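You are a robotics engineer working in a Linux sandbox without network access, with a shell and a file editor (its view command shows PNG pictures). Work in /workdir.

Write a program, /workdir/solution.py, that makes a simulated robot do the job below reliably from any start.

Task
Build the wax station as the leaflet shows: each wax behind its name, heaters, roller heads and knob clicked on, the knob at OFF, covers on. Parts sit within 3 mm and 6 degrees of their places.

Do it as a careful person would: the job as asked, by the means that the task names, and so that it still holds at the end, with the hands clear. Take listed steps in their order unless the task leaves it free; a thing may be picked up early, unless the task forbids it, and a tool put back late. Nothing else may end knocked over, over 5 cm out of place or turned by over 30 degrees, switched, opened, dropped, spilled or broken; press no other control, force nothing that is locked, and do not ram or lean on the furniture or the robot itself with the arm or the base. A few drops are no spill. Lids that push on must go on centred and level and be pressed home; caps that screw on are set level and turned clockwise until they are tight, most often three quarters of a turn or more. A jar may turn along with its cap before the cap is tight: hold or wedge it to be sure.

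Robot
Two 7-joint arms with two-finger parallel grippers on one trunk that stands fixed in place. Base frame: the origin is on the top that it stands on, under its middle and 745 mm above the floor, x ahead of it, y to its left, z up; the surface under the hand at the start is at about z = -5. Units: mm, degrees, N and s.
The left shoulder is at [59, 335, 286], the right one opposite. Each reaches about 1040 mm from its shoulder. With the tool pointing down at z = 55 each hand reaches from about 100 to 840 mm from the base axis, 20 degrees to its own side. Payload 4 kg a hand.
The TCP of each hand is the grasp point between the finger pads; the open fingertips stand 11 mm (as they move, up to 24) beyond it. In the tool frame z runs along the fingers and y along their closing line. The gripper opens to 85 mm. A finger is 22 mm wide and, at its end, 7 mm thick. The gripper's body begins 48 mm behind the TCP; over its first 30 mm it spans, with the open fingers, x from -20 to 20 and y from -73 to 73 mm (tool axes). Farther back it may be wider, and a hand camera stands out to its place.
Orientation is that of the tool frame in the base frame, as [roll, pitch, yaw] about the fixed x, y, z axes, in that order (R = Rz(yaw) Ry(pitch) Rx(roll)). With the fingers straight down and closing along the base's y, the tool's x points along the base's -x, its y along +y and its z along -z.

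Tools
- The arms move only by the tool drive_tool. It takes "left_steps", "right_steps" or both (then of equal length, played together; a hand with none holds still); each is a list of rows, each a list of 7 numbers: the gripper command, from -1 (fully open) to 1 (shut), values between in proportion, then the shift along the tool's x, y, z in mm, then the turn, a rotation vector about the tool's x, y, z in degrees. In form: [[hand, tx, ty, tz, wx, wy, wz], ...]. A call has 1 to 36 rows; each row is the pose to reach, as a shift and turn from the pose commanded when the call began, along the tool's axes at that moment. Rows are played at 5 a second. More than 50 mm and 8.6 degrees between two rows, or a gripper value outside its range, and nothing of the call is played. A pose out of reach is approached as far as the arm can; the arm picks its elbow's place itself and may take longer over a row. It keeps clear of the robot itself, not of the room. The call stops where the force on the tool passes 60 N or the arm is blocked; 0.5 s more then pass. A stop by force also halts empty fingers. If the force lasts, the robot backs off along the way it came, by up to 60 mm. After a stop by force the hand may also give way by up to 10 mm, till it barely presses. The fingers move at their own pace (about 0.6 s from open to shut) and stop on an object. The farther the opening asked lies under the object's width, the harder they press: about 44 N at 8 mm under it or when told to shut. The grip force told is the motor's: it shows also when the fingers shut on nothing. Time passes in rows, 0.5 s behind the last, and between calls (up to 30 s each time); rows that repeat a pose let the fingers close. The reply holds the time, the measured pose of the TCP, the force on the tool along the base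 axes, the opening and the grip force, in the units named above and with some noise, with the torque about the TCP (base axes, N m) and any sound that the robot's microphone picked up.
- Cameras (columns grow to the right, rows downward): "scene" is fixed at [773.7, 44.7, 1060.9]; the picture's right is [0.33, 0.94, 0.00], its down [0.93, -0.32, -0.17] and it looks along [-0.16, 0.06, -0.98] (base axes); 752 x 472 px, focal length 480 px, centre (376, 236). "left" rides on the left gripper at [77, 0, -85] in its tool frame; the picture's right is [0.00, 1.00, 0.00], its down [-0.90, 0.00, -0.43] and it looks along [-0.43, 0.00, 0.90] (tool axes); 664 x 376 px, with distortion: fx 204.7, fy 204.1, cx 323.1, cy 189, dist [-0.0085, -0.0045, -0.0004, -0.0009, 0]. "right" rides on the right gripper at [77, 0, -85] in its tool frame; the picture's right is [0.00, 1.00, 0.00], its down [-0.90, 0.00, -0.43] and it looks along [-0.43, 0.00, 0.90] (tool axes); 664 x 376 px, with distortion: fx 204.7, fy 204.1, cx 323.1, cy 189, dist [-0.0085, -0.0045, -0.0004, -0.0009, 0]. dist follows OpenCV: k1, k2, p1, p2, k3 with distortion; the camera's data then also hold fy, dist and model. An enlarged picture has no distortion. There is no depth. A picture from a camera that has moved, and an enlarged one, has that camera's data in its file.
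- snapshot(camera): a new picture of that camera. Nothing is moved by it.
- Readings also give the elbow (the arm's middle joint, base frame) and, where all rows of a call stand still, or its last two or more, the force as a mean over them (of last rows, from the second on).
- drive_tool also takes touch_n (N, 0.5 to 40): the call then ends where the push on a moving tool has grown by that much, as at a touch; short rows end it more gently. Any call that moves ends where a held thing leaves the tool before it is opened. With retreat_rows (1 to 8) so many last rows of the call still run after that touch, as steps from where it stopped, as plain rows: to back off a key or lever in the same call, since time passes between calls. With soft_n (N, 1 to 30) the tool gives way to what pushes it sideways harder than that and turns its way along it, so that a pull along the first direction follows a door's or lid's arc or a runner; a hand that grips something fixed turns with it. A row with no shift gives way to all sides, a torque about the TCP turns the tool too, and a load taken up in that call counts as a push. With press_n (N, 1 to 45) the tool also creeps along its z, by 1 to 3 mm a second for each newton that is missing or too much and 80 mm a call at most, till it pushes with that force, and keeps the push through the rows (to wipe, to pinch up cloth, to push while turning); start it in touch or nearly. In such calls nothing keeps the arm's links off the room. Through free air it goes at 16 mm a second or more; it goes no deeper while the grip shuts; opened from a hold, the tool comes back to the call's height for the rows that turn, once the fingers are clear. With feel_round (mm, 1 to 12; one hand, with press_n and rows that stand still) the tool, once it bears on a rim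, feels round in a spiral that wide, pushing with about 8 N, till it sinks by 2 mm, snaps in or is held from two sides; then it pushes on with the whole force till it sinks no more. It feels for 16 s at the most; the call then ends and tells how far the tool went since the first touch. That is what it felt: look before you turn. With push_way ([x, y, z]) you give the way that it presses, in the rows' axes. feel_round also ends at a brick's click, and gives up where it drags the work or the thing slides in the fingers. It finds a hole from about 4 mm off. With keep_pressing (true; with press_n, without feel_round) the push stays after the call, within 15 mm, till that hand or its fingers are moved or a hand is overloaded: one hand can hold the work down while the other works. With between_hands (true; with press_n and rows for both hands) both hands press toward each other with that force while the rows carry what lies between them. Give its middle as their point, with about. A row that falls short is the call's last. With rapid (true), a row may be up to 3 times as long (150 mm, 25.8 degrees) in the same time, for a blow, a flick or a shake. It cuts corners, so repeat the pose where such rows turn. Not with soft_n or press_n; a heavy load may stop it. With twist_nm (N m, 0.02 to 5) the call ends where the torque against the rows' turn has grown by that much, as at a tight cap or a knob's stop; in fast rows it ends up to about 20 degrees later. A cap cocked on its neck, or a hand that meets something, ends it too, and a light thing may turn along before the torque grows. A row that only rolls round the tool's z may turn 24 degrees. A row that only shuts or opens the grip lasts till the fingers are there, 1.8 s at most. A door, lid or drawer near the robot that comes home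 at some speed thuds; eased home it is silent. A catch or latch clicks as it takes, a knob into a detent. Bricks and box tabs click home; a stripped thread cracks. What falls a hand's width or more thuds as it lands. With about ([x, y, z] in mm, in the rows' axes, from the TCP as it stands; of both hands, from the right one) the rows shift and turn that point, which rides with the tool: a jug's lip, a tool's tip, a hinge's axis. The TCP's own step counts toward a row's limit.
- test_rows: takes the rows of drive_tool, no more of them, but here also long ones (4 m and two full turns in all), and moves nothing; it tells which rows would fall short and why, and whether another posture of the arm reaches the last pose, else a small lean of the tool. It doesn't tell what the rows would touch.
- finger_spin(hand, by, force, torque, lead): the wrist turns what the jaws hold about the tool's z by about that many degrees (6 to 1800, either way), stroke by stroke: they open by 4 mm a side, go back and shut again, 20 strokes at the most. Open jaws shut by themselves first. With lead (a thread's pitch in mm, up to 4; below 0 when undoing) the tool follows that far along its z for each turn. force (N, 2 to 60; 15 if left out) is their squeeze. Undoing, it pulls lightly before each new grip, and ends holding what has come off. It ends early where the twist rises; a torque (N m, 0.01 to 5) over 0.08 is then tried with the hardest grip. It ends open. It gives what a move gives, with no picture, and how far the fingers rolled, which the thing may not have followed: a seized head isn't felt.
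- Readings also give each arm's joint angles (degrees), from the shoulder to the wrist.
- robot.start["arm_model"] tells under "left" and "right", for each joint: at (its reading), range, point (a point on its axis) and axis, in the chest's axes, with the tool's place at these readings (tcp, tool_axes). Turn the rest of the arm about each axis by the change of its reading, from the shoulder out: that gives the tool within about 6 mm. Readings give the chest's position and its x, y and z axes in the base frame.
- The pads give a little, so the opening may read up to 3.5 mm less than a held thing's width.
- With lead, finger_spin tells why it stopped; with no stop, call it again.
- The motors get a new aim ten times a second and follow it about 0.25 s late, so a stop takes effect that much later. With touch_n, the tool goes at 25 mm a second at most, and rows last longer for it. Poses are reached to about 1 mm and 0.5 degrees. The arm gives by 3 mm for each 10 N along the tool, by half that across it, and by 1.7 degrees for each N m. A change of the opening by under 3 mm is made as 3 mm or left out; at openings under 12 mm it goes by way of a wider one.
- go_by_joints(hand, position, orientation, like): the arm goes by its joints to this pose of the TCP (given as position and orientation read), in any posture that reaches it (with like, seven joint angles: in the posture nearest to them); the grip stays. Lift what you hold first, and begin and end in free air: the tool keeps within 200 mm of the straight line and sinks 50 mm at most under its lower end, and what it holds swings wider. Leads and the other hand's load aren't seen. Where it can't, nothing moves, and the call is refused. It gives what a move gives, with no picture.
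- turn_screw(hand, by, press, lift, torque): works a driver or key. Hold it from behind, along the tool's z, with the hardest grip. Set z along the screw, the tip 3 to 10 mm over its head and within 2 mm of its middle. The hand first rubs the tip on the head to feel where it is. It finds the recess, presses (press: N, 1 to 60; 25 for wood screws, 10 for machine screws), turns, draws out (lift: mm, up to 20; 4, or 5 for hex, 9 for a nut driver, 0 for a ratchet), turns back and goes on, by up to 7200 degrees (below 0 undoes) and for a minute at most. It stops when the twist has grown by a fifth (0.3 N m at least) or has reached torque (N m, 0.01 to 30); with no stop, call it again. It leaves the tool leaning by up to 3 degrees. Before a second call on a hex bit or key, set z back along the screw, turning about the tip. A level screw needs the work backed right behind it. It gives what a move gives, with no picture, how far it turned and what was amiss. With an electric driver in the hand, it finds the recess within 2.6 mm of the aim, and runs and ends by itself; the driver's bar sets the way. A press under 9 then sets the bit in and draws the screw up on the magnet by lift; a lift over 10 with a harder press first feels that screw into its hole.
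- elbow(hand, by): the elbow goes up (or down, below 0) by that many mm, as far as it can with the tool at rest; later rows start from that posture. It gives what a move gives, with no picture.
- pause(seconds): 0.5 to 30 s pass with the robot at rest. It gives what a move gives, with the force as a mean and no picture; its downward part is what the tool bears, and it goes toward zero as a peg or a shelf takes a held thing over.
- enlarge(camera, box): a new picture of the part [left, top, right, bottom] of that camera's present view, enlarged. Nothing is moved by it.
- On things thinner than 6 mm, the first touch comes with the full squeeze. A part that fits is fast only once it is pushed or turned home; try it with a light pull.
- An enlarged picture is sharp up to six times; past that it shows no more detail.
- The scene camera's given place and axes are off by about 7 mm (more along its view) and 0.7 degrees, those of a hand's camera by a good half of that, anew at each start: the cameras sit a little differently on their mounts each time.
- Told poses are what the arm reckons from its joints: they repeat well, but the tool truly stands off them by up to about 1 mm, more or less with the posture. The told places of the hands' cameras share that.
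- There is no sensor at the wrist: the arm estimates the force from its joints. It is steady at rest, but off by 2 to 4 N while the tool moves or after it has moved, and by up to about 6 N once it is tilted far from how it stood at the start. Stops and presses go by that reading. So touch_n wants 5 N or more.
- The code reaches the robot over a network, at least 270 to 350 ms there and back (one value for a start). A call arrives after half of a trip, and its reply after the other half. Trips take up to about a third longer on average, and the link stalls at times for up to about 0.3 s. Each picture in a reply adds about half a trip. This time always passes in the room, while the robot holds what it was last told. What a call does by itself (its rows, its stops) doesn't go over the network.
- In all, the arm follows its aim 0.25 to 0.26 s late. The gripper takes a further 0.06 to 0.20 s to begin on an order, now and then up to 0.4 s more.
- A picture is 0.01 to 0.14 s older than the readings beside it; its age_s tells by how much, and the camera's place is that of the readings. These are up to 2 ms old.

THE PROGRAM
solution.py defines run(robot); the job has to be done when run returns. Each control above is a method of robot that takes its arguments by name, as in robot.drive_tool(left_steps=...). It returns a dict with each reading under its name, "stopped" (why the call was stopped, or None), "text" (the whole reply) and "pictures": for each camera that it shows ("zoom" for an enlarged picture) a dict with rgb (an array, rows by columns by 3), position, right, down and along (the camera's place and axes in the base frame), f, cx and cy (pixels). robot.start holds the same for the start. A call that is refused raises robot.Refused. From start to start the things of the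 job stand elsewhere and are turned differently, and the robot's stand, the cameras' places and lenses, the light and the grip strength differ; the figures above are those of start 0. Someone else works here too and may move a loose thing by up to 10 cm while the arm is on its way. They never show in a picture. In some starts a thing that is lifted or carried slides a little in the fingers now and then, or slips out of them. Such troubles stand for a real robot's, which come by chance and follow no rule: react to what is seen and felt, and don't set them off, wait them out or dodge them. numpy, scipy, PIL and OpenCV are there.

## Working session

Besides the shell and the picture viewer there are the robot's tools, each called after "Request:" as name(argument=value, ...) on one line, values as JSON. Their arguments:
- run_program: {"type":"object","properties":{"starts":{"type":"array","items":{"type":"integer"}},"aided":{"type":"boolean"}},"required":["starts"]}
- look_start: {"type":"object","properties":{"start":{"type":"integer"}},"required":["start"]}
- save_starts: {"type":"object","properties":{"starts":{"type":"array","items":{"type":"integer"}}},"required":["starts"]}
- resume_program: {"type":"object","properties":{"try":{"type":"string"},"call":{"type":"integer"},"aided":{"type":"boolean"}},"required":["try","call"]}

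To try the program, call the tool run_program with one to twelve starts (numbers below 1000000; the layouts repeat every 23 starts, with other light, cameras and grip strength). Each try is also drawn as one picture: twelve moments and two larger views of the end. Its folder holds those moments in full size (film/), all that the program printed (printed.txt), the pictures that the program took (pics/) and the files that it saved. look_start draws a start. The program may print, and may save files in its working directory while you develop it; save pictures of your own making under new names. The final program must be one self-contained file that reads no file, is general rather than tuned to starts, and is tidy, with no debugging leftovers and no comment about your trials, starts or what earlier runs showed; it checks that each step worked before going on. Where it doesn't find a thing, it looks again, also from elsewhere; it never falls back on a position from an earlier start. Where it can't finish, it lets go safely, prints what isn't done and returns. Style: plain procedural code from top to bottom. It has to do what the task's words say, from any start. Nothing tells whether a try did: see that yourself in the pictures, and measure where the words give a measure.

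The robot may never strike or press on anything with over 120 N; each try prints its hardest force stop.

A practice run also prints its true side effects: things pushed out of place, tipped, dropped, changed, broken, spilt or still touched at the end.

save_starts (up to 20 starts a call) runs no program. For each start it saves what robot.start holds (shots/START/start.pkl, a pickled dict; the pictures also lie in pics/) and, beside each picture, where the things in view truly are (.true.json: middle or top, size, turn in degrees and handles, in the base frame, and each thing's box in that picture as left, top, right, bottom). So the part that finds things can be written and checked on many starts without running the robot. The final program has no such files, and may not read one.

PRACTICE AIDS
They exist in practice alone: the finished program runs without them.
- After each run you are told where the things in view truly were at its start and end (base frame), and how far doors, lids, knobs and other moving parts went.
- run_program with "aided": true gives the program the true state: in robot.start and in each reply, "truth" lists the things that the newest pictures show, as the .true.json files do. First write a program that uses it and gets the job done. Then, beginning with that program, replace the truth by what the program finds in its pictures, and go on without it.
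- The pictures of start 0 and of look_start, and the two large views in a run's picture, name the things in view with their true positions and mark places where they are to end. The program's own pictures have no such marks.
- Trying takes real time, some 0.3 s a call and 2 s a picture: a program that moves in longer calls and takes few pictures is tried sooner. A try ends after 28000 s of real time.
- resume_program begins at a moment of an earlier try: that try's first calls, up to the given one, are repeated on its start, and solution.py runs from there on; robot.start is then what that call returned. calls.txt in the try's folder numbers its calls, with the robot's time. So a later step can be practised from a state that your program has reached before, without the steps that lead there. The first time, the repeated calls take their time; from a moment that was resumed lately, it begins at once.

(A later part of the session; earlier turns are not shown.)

```bash
cd /workdir && cat src/65_paths.py src/70_room.py src/75_parts.py
```

```text
# ----------------------------------------------------------------------------------------------
# Ways through free air.
# ----------------------------------------------------------------------------------------------

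RESTS = dict(left=tool_at((300, 600, 330), 130), right=tool_at((300, -600, 330), -130))
TRAVEL_GAP = 14.0
CLOSE_STANCES = ((-60, 5, 26, 300), (-20, 32, 0, 300), (20, -12, 0, 300), (60, 5, -26, 300))
CLEAR_SIGHT = carry(turn([0, -10, 0]), Z)


def part_boxes(part, pose=None):
    return placed(part["pose"] if pose is None else pose, BOXES[part["kind"]])


def things(job, *left_out):
    """The boxes of the dock and of the parts that stand or lie about."""
    return joined([part_boxes(part) for part in job["parts"]
                   if part["state"] in ("loose", "set") and not any(part is other for other in left_out)])


def obstacles(job, hand, *left_out):
    other = OTHER[hand]
    return joined([things(job, *left_out), *job["room"].values(), job["unseen"], TRUNK,
                   placed(RESTS[other], hand_boxes(FULL_OPENING)), arm_boxes(*posture(other, RESTS[other])[1])])


def moving_boxes(job, hand):
    held = job["held"][hand]
    if held:
        return joined([hand_boxes(round(opening_of(job, hand))), part_boxes(held["part"], held["in_tool"])])
    return joined([hand_boxes(round(width)) for width in {round(opening_of(job, hand)), round(job["opening"][hand])}])


def taut(heights):
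    """The heights of a string drawn tight over these."""
    result = np.array(heights, float)
    for i, j in itertools.combinations(range(len(heights)), 2):
        result[i:j + 1] = np.maximum(result[i:j + 1], np.linspace(heights[i], heights[j], j - i + 1))
    return result


def crossing(hand, start, goal, bulge, moving, fixed):
    """Poses from over the start to over the goal that clear the fixed boxes, or None if out of reach."""
    ends = np.array([np.r_[pose[:3, 3], np.hstack(lean_and_yaw(hand, pose))] for pose in (start, goal)])
    change = ends[1] - ends[0]
    count = int(max((norm(change[:2]) + norm(bulge)) / 16, norm(change[3:]) / 8)) + 2
    poses = []
    for t in np.linspace(0, 1, count):
        mix = ends[0] + t * change
        pose = tool_at(mix[:3] + bulge * np.sin(np.pi * t), mix[6], mix[3:6])
        while pose[2, 3] < 480 and (gap := least_gap(placed(pose, moving), fixed)) < TRAVEL_GAP:
            pose[2, 3] += max(TRAVEL_GAP - gap, 5)
        poses.append(pose)
    poses = np.array(poses)
    poses[:, 2, 3] = taut(poses[:, 2, 3])
    if poses[:, 2, 3].max() < 480 and all(posture(hand, pose)[0] > 0 for pose in poses[1:]):
        return list(poses)
    return None


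def route(job, hand, goal):
    """Poses from over the hand to over the goal; straight if that is in reach and low enough, else in a bow."""
    start, moving, fixed = job["aim"][hand], moving_boxes(job, hand), obstacles(job, hand)
    out = ((start[:3, 3] + goal[:3, 3]) / 2 - SHOULDERS[hand]) * (1, 1, 0)
    best, least = None, np.inf
    for bow in (0, 50, -50, 100, -100, 170, -170):
        if abs(bow) >= least:
            break
        poses = crossing(hand, start, goal, bow * out / norm(out), moving, fixed)
        if poses:
            cost = abs(bow) + max(pose[2, 3] for pose in poses) - max(poses[0][2, 3], poses[-1][2, 3])
            if cost < least:
                best, least = poses, cost
    if best is None:
        raise RuntimeError(f"the {hand} hand finds no free way")
    return best


def is_at(job, hand, goal, within=4.0):
    return norm(step_between(goal, tool_of(job, hand)) * (1, 1, 1, 2, 2, 2)) < within


def go_to(job, hand, goal):
    """Goes up, across and down."""
    pace = 0.8 if job["held"][hand] else 1.0
    for _ in range(3):
        poses = route(job, hand, goal)
        bearings = [heading(carry(pose, -WRIST_TO_TCP * Z) - SHOULDERS[hand]) for pose in poses]
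        rows = rows_along([job["aim"][hand], poses[0]], pace)
        for stretch in np.array_split(poses, 1 + np.ptp(bearings) // 60):
            drive(job, hand, rows + rows_along([rows[-1], *stretch], pace))
            raise_elbow(job, hand)
            rows = [job["aim"][hand]]
        if not is_at(job, hand, goal, 2):
            glide(job, hand, goal, pace)
        if is_at(job, hand, goal):
            return
    raise RuntimeError(f"the {hand} hand did not get where it was sent")


def rest(job, hand):
    if not is_at(job, hand, RESTS[hand], 20):
        go_to(job, hand, RESTS[hand])


def clear_the_view(job):
    """Lifts both hands, turns their last joints away from their limits, and sends them to rest."""
    for hand in HANDS:
        model, tool = job["robot"].start["arm_model"][hand], job["aim"][hand]
        raised = shift(0, 0, max(0, RESTS[hand][2, 3] - tool[2, 3])) @ tool
        unwind = -0.5 * model["at"][6] * np.array(model["axis"][6]) @ tool[:3, :3]
        drive(job, hand, rows_along([tool, raised, raised @ turn(unwind)]))
        raise_elbow(job, hand)
        rest(job, hand)


def travel(job, hand, goal):
    """One hand works at a time: the other makes way first."""
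    rest(job, OTHER[hand])
    go_to(job, hand, goal)


def nearer_hand(point):
    return min(HANDS, key=lambda hand: abs(norm((point - SHOULDERS[hand])[:2]) - 380))


def viewpoint(job, hand, point, spin, outward, sideways, distance):
    """A free tool pose whose camera looks at the point; the angles count from the line shoulder to point."""
    bearing = heading(point - SHOULDERS[hand])
    moving, fixed = moving_boxes(job, hand), obstacles(job, hand)
    for more_lean, farther in sorted(itertools.product(range(-40, 60, 8), (0, 50, 100, 150, -60)),
                                     key=lambda change: abs(change[0]) + abs(change[1]) / 6):
        tool = tool_at((0, 0, 0), bearing + 180 + spin, carry(turn([0, 0, bearing]), (sideways, -outward - more_lean, 0)))
        tool[:3, 3] = point - carry(tool, CAMERA_MOUNT[:3, 3] + CLEAR_SIGHT * (distance + farther))
        if posture(hand, tool)[0] > 12 and tool[2, 3] < 420 and least_gap(placed(tool, moving), fixed) > TRAVEL_GAP:
            return tool
    return None


def look_round(job, hand, point, radius, stances):
    """Views of the point from each stance that the hand can take."""
    views = []
    job["opening"][hand] = FULL_OPENING
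    tools = [tool for stance in stances if (tool := viewpoint(job, hand, point, *stance)) is not None]
    if tools and norm(turn_of(inv(job["aim"][hand]) @ tools[-1])) < norm(turn_of(inv(job["aim"][hand]) @ tools[0])):
        tools.reverse()
    for tool in tools:
        travel(job, hand, tool)
        views.append(look(job, hand, point, radius))
    return views


# ----------------------------------------------------------------------------------------------
# Finding the dock, truing the cameras on it, and finding what stands round it.
# ----------------------------------------------------------------------------------------------

TRUING_STANCES = ((-95, 0, 0, 270), (-50, 10, 22, 380), (0, 32, 0, 290), (50, 10, -22, 380), (95, 0, 0, 270))


def find_dock(view):
    """The dock in an overview, sought round each blue patch that may be one of its labels."""
    _, _, sizes, middles = cv2.connectedComponentsWithStats(np.uint8(colour_distances(view, "azure") < 2))
    seeds = on_level(view, middles[1:][sizes[1:, cv2.CC_STAT_AREA] > 30], DOCK_HEIGHT)
    best = None, 0.0
    for seed, yaw in itertools.product(seeds[norm(seeds, axis=1) < 1000], range(0, 360, 3)):
        pose = shift(seed) @ turn([0, 0, yaw]) @ shift(0, -LABEL_Y, 0)
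        moves = (grid((4, 4, 0), (4, 4, 1)) + np.outer(POCKETS, X)[:, None]).reshape(-1, 3) @ pose[:3, :3].T
        scores = edge_scores([view], SHAPES["dock"], pose, moves, 3, least=1200)
        if scores.max() > best[1]:
            best = shift(moves[scores.argmax()]) @ pose, scores.max()
    return best


def true_camera(job, camera, views, doubt):
    """Reckons from its views of the dock how the camera really sits, and where the dock is.

    Doubt is how far off, in mm, the dock's known place may be. Tells whether the views sufficed.
    """
    dock, shape, seen = job["dock"], SHAPES["dock"], []
    for view in views:
        guess = search([view], shape, dock["pose"], (36, 36, 24), 3, 4)[0]
        guess = search([view], shape, guess, (5, 5, 9), 1.5, 1.5)[0]
        pose, share = fit([view], shape, guess, (4, 4, 6, 0.7, 0.7, 1), 2, slack=0.01)
        if share > 0.55:
            match = match_edges(view, shape, pose, 0.6, NO_BOXES)
            trusted = (np.abs(edge_misses(view, match, pose)) < 0.5) & (match["own"][:, 2] > 0)
            seen.append((view, match, np.sqrt(match["sure"] * match["length"] * trusted / 10) / 0.1))
    if len(seen) < (1 if camera == "scene" else 3):
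        return False
    mount = (8, 8, 16, 0.7, 0.7, 0.7) if camera == "scene" else (4, 4, 7, 0.4, 0.4, 0.4)
    place = np.minimum(doubt * np.repeat((1, 0.1), 3), (20, 20, 20, 0.3, 0.3, 3))
    spreads = np.r_[place, mount, np.tile(np.repeat((0.25, 0.05), 3), len(seen))]

    def misses(steps):
        pose, rows = nudged(dock["pose"], steps[:6]), [steps / spreads]
        for (view, match, weight), jitter in zip(seen, steps[12:].reshape(-1, 6)):
            moved = dict(view, pose=nudged(nudged(view["told"], steps[6:12]), jitter))
            rows.append(edge_misses(moved, match, pose) * weight)
        return np.concatenate(rows)

    steps = least_squares(misses, np.zeros(len(spreads)), x_scale=spreads).x
    dock["pose"] = nudged(dock["pose"], steps[:6])
    job["correction"][camera] = nudged(np.eye(4), steps[6:12])
    for view in views:
        view["pose"] = view["told"] @ job["correction"][camera]
    return True


def cloth_boxes(views, table):
    """The teal cloth as a mound of columns that rise from its outline."""
    cells = grid((800, 320, 0), (20, 20, 1))
    votes, voters = colour_votes(views, "teal", carry(table, cells + 10 * Z), 2)
    covered = np.uint8((votes > 0.7 * voters).reshape(81, 33))
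    heights = np.minimum(24 * (cv2.distanceTransform(covered, cv2.DIST_L2, 3).ravel() - 1.5), 60)
    return joined([box(cell - (10, 10, 0), cell + (10, 10, height), table)
                   for cell, height in zip(cells, heights) if height > 0])


def map_room(job, views):
    """Places the table, the mat, the leaflet, the towel tray and the cloth."""
    ground = job["dock"]["pose"] @ shift(0, 0, -DOCK_HEIGHT - MAT_HEIGHT)
    table = job["table"] = search(views, SHAPES["mat"], ground, (130, 110, 0), 6, 6)[0]
    job["room"].update(table=box((-900, -400, -60), (900, 700, 0), table), mat=placed(table, BOXES["mat"]),
                       cloth=cloth_boxes(views, table))
    for name, side, reach in (("leaflet", (0, 250, 0), (240, 110, 0)), ("tray", (-590, 0, 0), (100, 90, 0))):
        near = best_views(views, carry(table, np.add(side, 60 * Z)), 3, NO_BOXES) + views[:1]
        pose = search(near, SHAPES[name], table @ shift(side), reach, 20, 10)[0]
        job["room"][name] = placed(search(near, SHAPES[name], pose, (12, 12, 0), 3, 3)[0], BOXES[name])


# ----------------------------------------------------------------------------------------------
# Finding the parts, however they stand or lie. A way of lying is given by what is up in the
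# part's own frame.
# ----------------------------------------------------------------------------------------------

PAINT = dict(knob="white", heater="white", head="white", cover="purple")
PAINTED_POINTS = dict(knob=ring(10, 10, 0, 10), heater=ring(56, 30, 0, 42.5), wax=ring(44, 16, 0, 66),
                      head=ring(30, 10, 0, 11), cover=ring(40, 18, 0, 61))
TOP_POINTS = dict(knob=ring(10, 10, 0, 18), heater=ring(57, 31, 0, 84), wax=ring(24, 6, 0, 111),
                  head=ring(30, 8, 0, 16), cover=ring(40, 18, 0, 61))
PAINT_WITHIN = dict(knob=1, heater=12, wax=6, head=1, cover=2)
SIDE_ANGLES = dict(knob=(90, 105), heater=(90,), wax=(76, 90, 104), head=(90, 128), cover=(90,))
SURE_SHARE, FAIR_SHARE = 0.8, 0.56


def unit(polar, azimuth):
    return carry(turn([0, 0, azimuth]) @ turn([0, polar, 0]), Z)


def ways_to_lie(kind):
    """Standing, then lying on a side or on its head, then leaning in any way."""
    resting = [unit(polar, 90) for polar in SIDE_ANGLES[kind]]
    resting += [X] * (kind != "knob") + [-Z] * (kind in ("knob", "heater", "cover"))
    leaning = [unit(polar, azimuth) for polar in np.arange(0, 181, 22.5)
               for azimuth in np.linspace(0, 180, 1 if kind == "knob" else 1 + int(7.5 * np.sin(np.radians(polar))), False)]
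    return [Z], resting, leaning


def paint_of(part):
    return PAINT.get(part["kind"]) or part["name"].split()[0]


def middle_of(part, pose=None):
    return carry(part["pose"] if pose is None else pose, SIZES[part["kind"]][2] / 2 * Z)


def tilt_of(pose):
    return angle_between(pose[:3, 2], Z)


def ground_level(job, points):
    return level_under(points, joined([job["room"]["table"], job["room"]["mat"]]))


def screens(job, *left_out):
    """What may hide a part."""
    return joined([things(job, *left_out), job["room"]["leaflet"][:1], job["room"]["tray"], TRUNK])


def proposals(views, part, up, spots, blockers, thorough):
    """Scored poses of the part, lying that way on those of the spots over which its colour shows."""
    kind, shape = part["kind"], SHAPES[part["kind"]]
    tipped = turn(swing_onto(up, Z)) @ shift(-PAINTED_POINTS[kind].mean(0))
    seeds = spots - carry(tipped, shape["edges"][0])[:, 2].min() * Z
    seeds = seeds[colour_votes(views, paint_of(part), seeds, PAINT_WITHIN[kind])[0] >= 2]
    votes, voters = colour_votes(views, paint_of(part), seeds, PAINT_WITHIN[kind],
                                 *((blockers, 1) if thorough else (placed(np.eye(4), blockers, PAINT_WITHIN[kind]), 2)))
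    seeds = seeds[(votes >= 2) & (votes >= 0.6 * voters)]
    on_end = abs(up[2]) > 0.999
    yaws = [0] if on_end and kind == "knob" else range(0, 180 if on_end else 360, 8 if max(SIZES[kind]) > 80 else 12)
    tiles = (seeds // (70, 70, 100)) @ (1, 100, 10000)
    for tile in np.unique(tiles):
        members = seeds[tiles == tile]
        middle = members.mean(0)
        near = best_views(views, middle, 3, NO_BOXES) if len(members) > 3 else []
        for yaw in yaws if near else []:
            pose = turn([0, 0, yaw]) @ tipped
            scores = []
            for view in near:
                scores.append(edge_scores([view], shape, shift(middle) @ pose, members - middle, 2.5))
                if np.mean(scores, 0).max() < 0.45:
                    break
            else:
                yield np.mean(scores, 0).max(), shift(members[np.mean(scores, 0).argmax()]) @ pose


def upright(job, views, part, pose, blockers):
    """A pose that is nearly upright, made exactly so; a knob is also turned as its pointer shows."""
    shape, pose = SHAPES[part["kind"]], levelled(pose, job["table"])
    if part["kind"] == "knob":
        yaws = np.arange(0, 360, 3)
        points = carry(pose, [[unit(90, yaw + 90) * radius + 20.3 * Z for radius in range(3, 11)] for yaw in yaws])
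        colours = [sampled(view["rgb"], project(view, points)[0]).astype(float) for view in views]
        pose = pose @ turn([0, 0, yaws[sum((c[..., 0] - c[..., 1]).sum(1) for c in colours).argmax()]])
    return fit(views, shape, pose, (3, 3, 0.7, 0.01, 0.01, 4), 1.5, blockers)


def examined(job, views, part, guess):
    """The merit, the share of edges found and the pose of the part near a rough guess."""
    kind, blockers = part["kind"], screens(job, part)
    near = best_views(views, middle_of(part, guess), 5, blockers)
    if len(near) < 2:
        return 0.0, 0.0, guess
    pose, share = fit(near, SHAPES[kind], guess, (10, 10, 10, 8, 8, 8), 5, blockers)
    if tilt_of(pose) < 6 or tilt_of(guess) < 1:
        level_pose, level_share = upright(job, near, part, pose, blockers)
        if level_share > share - 0.12:
            pose, share = level_pose, level_share
    if not -4.5 < least_gap(part_boxes(part, pose), joined([things(job, part), *job["room"].values()])) < 5:
        return 0.0, 0.0, pose
    votes, voters = colour_votes(near, paint_of(part), carry(pose, PAINTED_POINTS[kind]), 1, blockers)
    painted = votes.sum() / max(voters.sum(), 1)
    return share + 0.2 * painted + 0.04 * (tilt_of(pose) < 1), share * min(1, 0.5 + painted), pose


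def best_reading(job, views, part, guesses):
    """The best of the guesses and of their upside-down twins."""
    over = shift(0, 0, SIZES[part["kind"]][2] - 8 * (part["kind"] == "wax")) @ turn([180, 0, 0])
    results = []
    for guess in guesses:
        results.append(examined(job, views, part, guess))
        results.append(examined(job, views, part, (results[-1][2] if results[-1][1] > 0.4 else guess) @ over))
    return max(results, key=lambda result: result[0], default=(0.0, 0.0, None))


def ranked(scored_poses):
    return [pose for _, pose in sorted(scored_poses, key=lambda one: -one[0])]


def recognise(job, views, wanted, way, spots, thorough):
    """Places as many of the wanted, alike parts as the views show lying in that way."""
    model, blockers = wanted[0], screens(job)
    ways = ways_to_lie(model["kind"])
    poses = ranked(one for up in ways[way] for one in proposals(views, model, up, spots, blockers, thorough))
    failures = 0
    while wanted and poses and failures < 2 + 3 * way + len(wanted):
        guess = poses[0]
        merit, share, pose = best_reading(job, views, model, [guess])
        if 0.45 < share < SURE_SHARE:
            close = spots[norm((spots - middle_of(model, pose))[:, :2], axis=1) < 40]
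            rivals = [ranked(proposals(views, model, up, close, blockers, True))[:1] for up in ways[0] + ways[1]]
            merit, share, pose = max((merit, share, pose), best_reading(job, views, model, sum(rivals, [])),
                                     key=lambda result: result[0])
        DEBUG(model["name"], way, middle_of(model, pose), tilt_of(pose), merit, share)
        if share > FAIR_SHARE:
            part = min(wanted, key=lambda one: norm(one["pose"][:3, 3] - pose[:3, 3]))
            part.update(state="loose", pose=pose)
            wanted = [one for one in wanted if one is not part]
            poses = [one for one in poses if least_gap(part_boxes(part), part_boxes(part, one)) > -6]
        else:
            failures += 1
            poses = [one for one in poses if norm(middle_of(model, one) - middle_of(model, guess)) > 12
                     or np.abs(np.diag(one[:3, :3].T @ guess[:3, :3])).min() < 0.9]


def lost_parts(job):
    return [part for part in job["parts"] if part["state"] == "lost"]


def find_parts(job, views, area, thorough):
    """Places the lost parts that the views show over the area's points, the plain cases first."""
    floor = np.c_[area[:, :2], ground_level(job, area)]
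    tops = np.c_[area[:, :2], level_under(area, placed(np.eye(4), things(job), (8, 8, 0)))]
    tops = tops[np.isfinite(tops[:, 2])]
    for way in range(3 if thorough else 2):
        for name in dict.fromkeys(part["name"] for part in lost_parts(job)):
            wanted = [part for part in lost_parts(job) if part["name"] == name]
            recognise(job, views, wanted, way, np.r_[floor, tops] if thorough else floor, thorough)
```

```bash
cd /workdir && cat src/80_grasps.py src/90_run.py
```

```text
# ----------------------------------------------------------------------------------------------
# Choosing a hand and a grasp, and a spot to stand a part on when it cannot be fitted as it lies.
# ----------------------------------------------------------------------------------------------

GRIP_HEIGHTS = dict(knob=(10,), heater=(64, 46), wax=(94, 74, 55), head=(9,), cover=(44, 31))
BITES = dict(knob=(14, 18, 12), heater=(30, 24, 18), wax=(28, 23, 19, 15), head=(20, 18, 16, 14), cover=(28, 22, 17))
HOVER = 70.0
SIDES = (Y, -Y, X, -X)
MOST_LEAN, MOST_FITTING_LEAN = 62.0, 32.0


@functools.lru_cache(None)
def grasps(kind):
    """Tool poses in the part's frame. The bite is how far the fingers reach over the part."""
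    length, width, height = SIZES[kind]
    result = []
    for yaw, pitch, level, (rank, bite) in itertools.product(
            range(0, 360, 30 if kind == "knob" else 90), sorted({*range(-180, 180, 15), -22, 22, -8, 8}),
            GRIP_HEIGHTS[kind], enumerate(BITES[kind])):
        span, beside = (length, width) if yaw % 180 else (width, length)
        back = unit(pitch, 0)
        surface = min(beside / 2 / (abs(back[0]) + 1e-9), (height - level if back[2] > 0 else level) / (abs(back[2]) + 1e-9))
        pose = (shift(0, 0, level) @ turn([0, 0, yaw]) @ turn([0, pitch, 0]) @ FINGERS_DOWN
                @ shift(0, 0, bite - surface - fingertip(span)))
        if (pitch % 180 or level == GRIP_HEIGHTS[kind][0]) and least_gap(placed(pose, hand_boxes(span)[2:]), BOXES[kind]) > 1:
            result.append(dict(pose=pose, span=span, bite=bite, cost=7 * rank + 25 * (span > width)))
    return result


def reach_cost(hand, tool, rise, most_lean):
    """The cost of coming to this tool pose along the fingers and of rising from it."""
    lean = angle_between(tool[:3, 2], -Z)
    if lean > most_lean:
        return np.inf
    spare = min(posture(hand, pose)[0] for pose in (tool, tool @ shift(0, 0, -HOVER), shift(0, 0, rise) @ tool))
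    return 0.3 * lean + 0.01 * lean ** 2 + 1.5 * max(0, 22 - spare) if spare > 5 else np.inf


def finger_room(tool, span, fixed, ground):
    """The cost of crowding round this tool pose, and the widest handy opening that fits there."""
    if least_gap(placed(tool, hand_boxes(span)), ground) > 1.4 and least_gap(placed(tool, hand_boxes(span)[4:]), ground) > 6:
        for play in (10, 7, 4.5, 3):
            opening = min(span + 2 * play, FULL_OPENING)
            swept = joined([placed(tool @ shift(0, 0, -back), hand_boxes(opening)) for back in (0, 20, 45, HOVER)]
                           + [placed(shift(0, 0, up) @ tool, hand_boxes(span)) for up in (0, 25)])
            gap = least_gap(swept, fixed)
            if gap > play / 3 + 0.5:
                return 3 * (10 - play) + 2 * max(0, 8 - gap), opening
            if gap < -play:
                break
    return np.inf, None


def surroundings(job, hand, part):
    """The boxes that the hand keeps well off, and those of the ground, which it may come close to."""
    ground = joined([job["room"]["table"], job["room"]["mat"]])
    fixed = obstacles(job, hand, part)
    return fixed[fixed[:, 3, 0] < 300], ground


def is_pinned(job, part):
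    """Whether something lies over the part. What it is fitted on does not count."""
    others = screens(job, part)
    others = others[gaps(part_boxes(part), others) > -5]
    return any(least_gap(part_boxes(part, shift(0, 0, up) @ part["pose"]), others) < -4 for up in (12, 30, 60))


def pick_options(part, pose):
    """Hands and grasps that reach the part at this pose, with their costs."""
    options = []
    for hand in HANDS:
        stretch = 0.03 * norm((pose[:3, 3] - SHOULDERS[hand])[:2])
        for grasp in grasps(part["kind"]) if stretch < 30 else []:
            cost = grasp["cost"] + stretch + reach_cost(hand, pose @ grasp["pose"], 50, MOST_LEAN)
            if cost < np.inf:
                options.append(dict(cost=cost, hand=hand, grasp=grasp, start=pose))
    return options


def cheapest(job, part, plans, further_cost=lambda plan: 0):
    """The cheapest of the plans that leaves the fingers room at both of its ends."""
    around = {hand: surroundings(job, hand, part) for hand in HANDS}
    best, known = dict(cost=np.inf), {}
    for plan in sorted(plans, key=lambda one: one["cost"]):
        if plan["cost"] + 6 >= best["cost"]:
            break
        cost, openings = plan["cost"], []
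        for pose in (plan["start"], plan["goal"]):
            key = plan["hand"], id(plan["grasp"]), id(pose)
            if key not in known and cost < best["cost"] and pose is not None:
                known[key] = finger_room(pose @ plan["grasp"]["pose"], plan["grasp"]["span"], *around[plan["hand"]])
            crowding, opening = known.get(key, (0, None))
            cost += crowding
            openings.append(opening)
        if cost < best["cost"] and (cost := cost + further_cost(plan)) < best["cost"]:
            best = dict(plan, cost=cost, part=part, openings=openings)
    return best if best["cost"] < np.inf else None


def plan_fitting(job, part, pose, seat):
    """The best way to take the part from this pose straight to its seat, if there is one."""
    goals = [seat_pose(seat) @ turn([0, 0, yaw]) for yaw in ((0,) if part["kind"] == "knob" else (0, 180))]
    rise = ENTRIES[part["kind"]] + 35
    return cheapest(job, part, [
        dict(option, goal=goal,
             cost=option["cost"] + 1.5 * reach_cost(option["hand"], goal @ option["grasp"]["pose"], rise, MOST_FITTING_LEAN))
        for option in pick_options(part, pose) for goal in goals])


def free_places(job, part, ups, near):
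    """Poses in which the part would rest on the mat with room round it, with their costs."""
    spots = carry(job["table"], grid((350, 100, 0), (25, 25, 1)) + MAT_HEIGHT * Z)
    others = screens(job, part)
    room = gaps(others, joined([box(spot - (30, 30, 0), spot + (30, 30, 100)) for spot in spots]))
    costs = 0.05 * norm(spots - near, axis=1) + np.maximum(0, 30 - room)
    places = []
    for _ in range(9):
        spot, cost = spots[costs.argmin()], costs.min()
        costs[norm(spots - spot, axis=1) < 70] = np.inf
        for up, yaw in itertools.product(ups, range(0, 360, 30)):
            lying = turn([0, 0, yaw]) @ turn(swing_onto(up, Z)) @ shift(0, 0, -SIZES[part["kind"]][2] / 2)
            lift = -carry(lying, SHAPES[part["kind"]]["edges"][0])[:, 2].min()
            pose = job["table"] @ shift(carry(inv(job["table"]), spot) + lift * Z) @ lying
            overhang = np.abs(carry(inv(job["table"]), corners(part_boxes(part, pose))))[:, :2] - (388, 138)
            if overhang.max() < 0 and least_gap(part_boxes(part, pose), others) > 12:
                places.append((cost, pose))
    return places


def plan_standing(job, part, options, ups, further_cost):
    """The best way to set the part down on the mat with one of these sides up."""
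    around = {hand: surroundings(job, hand, part) for hand in HANDS}
    plans, verdicts = [], {}
    for up in ups:
        suited = [one for one in options if angle_between(one["grasp"]["pose"][:3, 2], -up) < MOST_LEAN]
        roomy = (one for one in sorted(suited, key=lambda one: one["cost"]) if one["start"] is None or finger_room(
            one["start"] @ one["grasp"]["pose"], one["grasp"]["span"], *around[one["hand"]])[1])
        for option, (cost, goal) in itertools.product(itertools.islice(roomy, 40), free_places(job, part, [up], part["pose"][:3, 3])):
            cost += option["cost"] + reach_cost(option["hand"], goal @ option["grasp"]["pose"], 60, MOST_LEAN)
            plans.append(dict(option, goal=goal, cost=cost))

    def verdict(plan):
        if id(plan["goal"]) not in verdicts:
            verdicts[id(plan["goal"])] = further_cost(plan["goal"])
        return verdicts[id(plan["goal"])]

    return cheapest(job, part, plans, verdict)


def plan_upright(job, part, seat):
    """Standing the part up where it can then be fitted from."""
    return plan_standing(job, part, pick_options(part, part["pose"]), [Z],
                         lambda pose: 0 if plan_fitting(job, part, pose, seat) else np.inf)


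def plan_lying(job, part):
    """Laying the part down where it can then be stood up from."""
    def further_cost(pose):
        for one in pick_options(part, pose):
            if one["cost"] < 105 and angle_between(one["grasp"]["pose"][:3, 2], -Z) < 46:
                if finger_room(pose @ one["grasp"]["pose"], one["grasp"]["span"], *surroundings(job, one["hand"], part))[0] < 8:
                    return 0
        return np.inf

    return plan_standing(job, part, pick_options(part, part["pose"]), SIDES, further_cost)


def plan_clearing(job, part):
    """Moving the nearest loose thing out of the part's way."""
    def distance(other, pose=None):
        return least_gap(part_boxes(part), part_boxes(other, pose))

    others = [other for other in job["parts"] if other["state"] == "loose" and other is not part]
    for other, ups in itertools.product(sorted(others, key=distance), ([Z], SIDES)):
        if distance(other) < 60 and not is_pinned(job, other):
            plan = plan_standing(job, other, pick_options(other, other["pose"]), ups,
                                 lambda pose: 0 if distance(other, pose) > 70 else np.inf)
            if plan:
                return plan
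    return None


# ----------------------------------------------------------------------------------------------
# The job.
# ----------------------------------------------------------------------------------------------

ZONES = ((-295, 0), (0, 0), (350, -50), (320, 170))
SURVEY_STANCES = ((-25, 12, 24, 400), (0, 5, 0, 400), (25, 12, -24, 400))
MOST_MOVES, MOST_TROUBLES = 40, 12


def new_job(robot):
    names = [f"{wax} wax" for wax in WAXES] + ["heater"] * 4 + ["cover"] * 4 + ["roller head"] * 4 + ["knob"]
    return dict(robot=robot, reading=robot.start, cameras=robot.start["pictures"], clicks=0,
                aim={hand: tool_pose(robot.start, hand) for hand in HANDS},
                opening=dict.fromkeys(HANDS, FULL_OPENING), held=dict.fromkeys(HANDS),
                correction=dict.fromkeys(("scene", *HANDS), np.eye(4)),
                room={}, unseen=box((-500, -1500, -50), (1500, 1500, 260)),
                parts=[dict(name=name, kind=name.split()[-1], state="lost", pose=np.eye(4), doubted=0) for name in names])


def new_seats(dock):
    """The seats in the leaflet's order. Each lies at an offset from the part on an earlier one."""
    def seat(name, place, on, *offset):
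        return dict(name=name, place=place, on=on, offset=shift(*offset), part=None, done=False)

    heaters = [seat("heater", wax, dict(part=dock), x, 0, 0.5) for wax, x in zip(WAXES, POCKETS)]
    waxes = [seat(f"{heater['place']} wax", heater["place"], heater, 0, 0, 11.5) for heater in heaters]
    heads = [seat("roller head", wax["place"], wax, 0, 0, 105) for wax in waxes]
    covers = [seat("cover", heater["place"], heater, 0, 0, 85) for heater in heaters]
    return [[seat("knob", "off", dict(part=dock), *SHAFT, 0.7)], heaters[::-1], waxes, heads[::-1], covers]


def overview(job):
    body = joined([robot_boxes(job["reading"], hand) for hand in HANDS])
    return make_view(call(job, "snapshot", camera="scene")["pictures"]["scene"], job["correction"]["scene"], body)


def get_bearings(job):
    """Finds the dock and the room, and trues all three cameras."""
    clear_the_view(job)
    whole = overview(job)
    pose, score = find_dock(whole)
    if score < 0.6:
        raise RuntimeError("the dock is not to be seen")
    job["dock"]["pose"] = pose
    job["parts"].append(job["dock"])
    map_room(job, [whole])
    job["unseen"] = joined([box((-500, -1500, -50), (1500, 1500, 125)), placed(np.eye(4), job["room"]["leaflet"], 20)])
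    for hand, doubt in zip(HANDS, (20, 0.7)):
        views = look_round(job, hand, carry(job["dock"]["pose"], (18, -10, 0)), 150, TRUING_STANCES)
        if not true_camera(job, hand, views, doubt):
            raise RuntimeError(f"the {hand} camera does not show the dock")
    rest(job, HANDS[-1])
    true_camera(job, "scene", [look(job, "scene", job["dock"]["pose"][:3, 3], 170)], 0.01)
    map_room(job, [overview(job)])


def survey(job, thorough):
    """Looks over the whole top from several sides for the parts whose places are not known."""
    zones = [carry(job["table"], (x, y, MAT_HEIGHT)) for x, y in ZONES]
    for hand in HANDS:
        rest(job, hand)
    views = [overview(job)] + [look(job, "scene", zone, 200) for zone in zones]
    for zone in sorted(zones, key=nearer_hand, reverse=True):
        views += look_round(job, nearer_hand(zone), zone, 190, CLOSE_STANCES if thorough else SURVEY_STANCES)
    map_room(job, views)
    area = carry(job["table"], grid((520, 300, 0), (4, 4, 1)) + (100, 100, 0))
    find_parts(job, views[1:], area, False)
    if thorough:
        find_parts(job, views[1:], area, True)


def find_on_seats(job, views, part):
    """A part that slipped out over a seat may have dropped onto it."""
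    for seat in itertools.chain(*job["steps"]):
        if seat["part"] is None and seat["on"]["part"] is not None and seat["name"].endswith(part["kind"]):
            if norm((seat_pose(seat) - part["pose"])[:2, 3]) < 30 and seen_on(job, views, seat, part) is not None:
                part.update(state="loose", pose=seat_pose(seat))
                if seat["name"] == part["name"]:
                    part["state"] = "set"
                    seat.update(part=part, clicks=job["clicks"])
                return


def seek(job):
    """Finds the lost parts again: round their last places first, then everywhere."""
    for part in lost_parts(job):
        if part["state"] == "lost" and part["pose"][:3, 3].any():
            last = np.clip(carry(inv(job["table"]), middle_of(part)), (-400, -150, 20), (520, 330, 60))
            last = carry(job["table"], last)
            views = look_round(job, nearer_hand(last), last, 150, CLOSE_STANCES) + [look(job, "scene", last, 200)]
            check_dock(job, views)
            for view in views:
                check_neighbours(job, view)
            find_on_seats(job, views[:-1], part)
            for thorough in (False, True):
                find_parts(job, views, last + grid((170, 170, 0), (4, 4, 1)), thorough)
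    for thorough in (False, True):
        if lost_parts(job):
            survey(job, thorough)


def work_on(job, seats):
    """Fits one part on one of these seats or, if none lies ready, moves one so that it does."""
    first_seats = {seat["name"]: seat for seat in reversed(seats)}
    wanted = [part for part in job["parts"] if part["state"] == "loose" and part["name"] in first_seats]
    pairs = [(part, first_seats[part["name"]]) for part in wanted if not is_pinned(job, part)]
    direct = [(plan, seat) for part, seat in pairs if (plan := plan_fitting(job, part, part["pose"], seat))]
    if direct:
        plan, seat = min(direct, key=lambda one: one[0]["cost"])
        DEBUG("PLAN fit", plan["part"]["name"], seat["place"], plan["hand"], plan["cost"], plan["openings"], plan["grasp"]["bite"], turn_of(plan["grasp"]["pose"] @ FINGERS_DOWN))
        pick_up(job, plan)
        fit_on(job, plan, seat)
        return
    plans = itertools.chain((plan_upright(job, part, seat) for part, seat in pairs),
                            (plan_lying(job, part) for part, _ in pairs),
                            (plan_clearing(job, part) for part in wanted))
    plan = next(filter(None, plans), None)
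    if plan is None:
        raise RuntimeError(f"no {seats[0]['name']} can be taken")
    DEBUG("PLAN move", plan["part"]["name"], plan["hand"], plan["cost"], plan["openings"], plan["grasp"]["bite"], turn_of(plan["grasp"]["pose"] @ FINGERS_DOWN), step_between(job["dock"]["pose"], plan["goal"]))
    pick_up(job, plan)
    set_down(job, plan)


def recover(job):
    """Backs the hands off whatever they touch and sets down what they hold."""
    for hand in HANDS:
        ease_off(job, hand)
        held = job["held"][hand]
        if held:
            option = dict(cost=0, hand=hand, start=None, grasp=dict(held["grasp"], pose=inv(held["in_tool"])))
            plan = plan_standing(job, held["part"], [option], [Z, *SIDES], lambda pose: 0)
            if plan:
                set_down(job, plan)
        elif least_gap(placed(tool_of(job, hand), moving_boxes(job, hand)), obstacles(job, hand)) < TRAVEL_GAP:
            withdraw(job, hand, 45)


def fill(job, seats):
    """Works till each of these seats has its part."""
    troubles = 0
    for _ in range(MOST_MOVES):
        undone = [seat for seat in seats if not seat["done"] and seat["on"]["part"] is not None]
        if not undone or troubles == MOST_TROUBLES:
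            return
        try:
            recover(job)
            seek(job)
            if begun := [seat for seat in undone if seat["part"] is not None]:
                secure(job, begun[0])
            else:
                work_on(job, undone)
        except RuntimeError as trouble:
            print(f"Trying again, as {trouble}.")
            troubles += 1


def run(robot):
    job = new_job(robot)
    job["dock"] = dict(name="dock", kind="dock", state="set", pose=None)
    steps = job["steps"] = new_seats(job["dock"])
    try:
        get_bearings(job)
        survey(job, False)
        job["unseen"] = NO_BOXES
        for seats in steps:
            fill(job, seats)
        recover(job)
        for hand in HANDS:
            rest(job, hand)
    except RuntimeError as trouble:
        print(f"Stopped, as {trouble}.")
    missing = [f"{seat['name']} at {seat['place'].upper()}" for seats in steps for seat in seats if not seat["done"]]
    print("Not done: " + ", ".join(missing) + "." if missing else "The wax station is built.")
```

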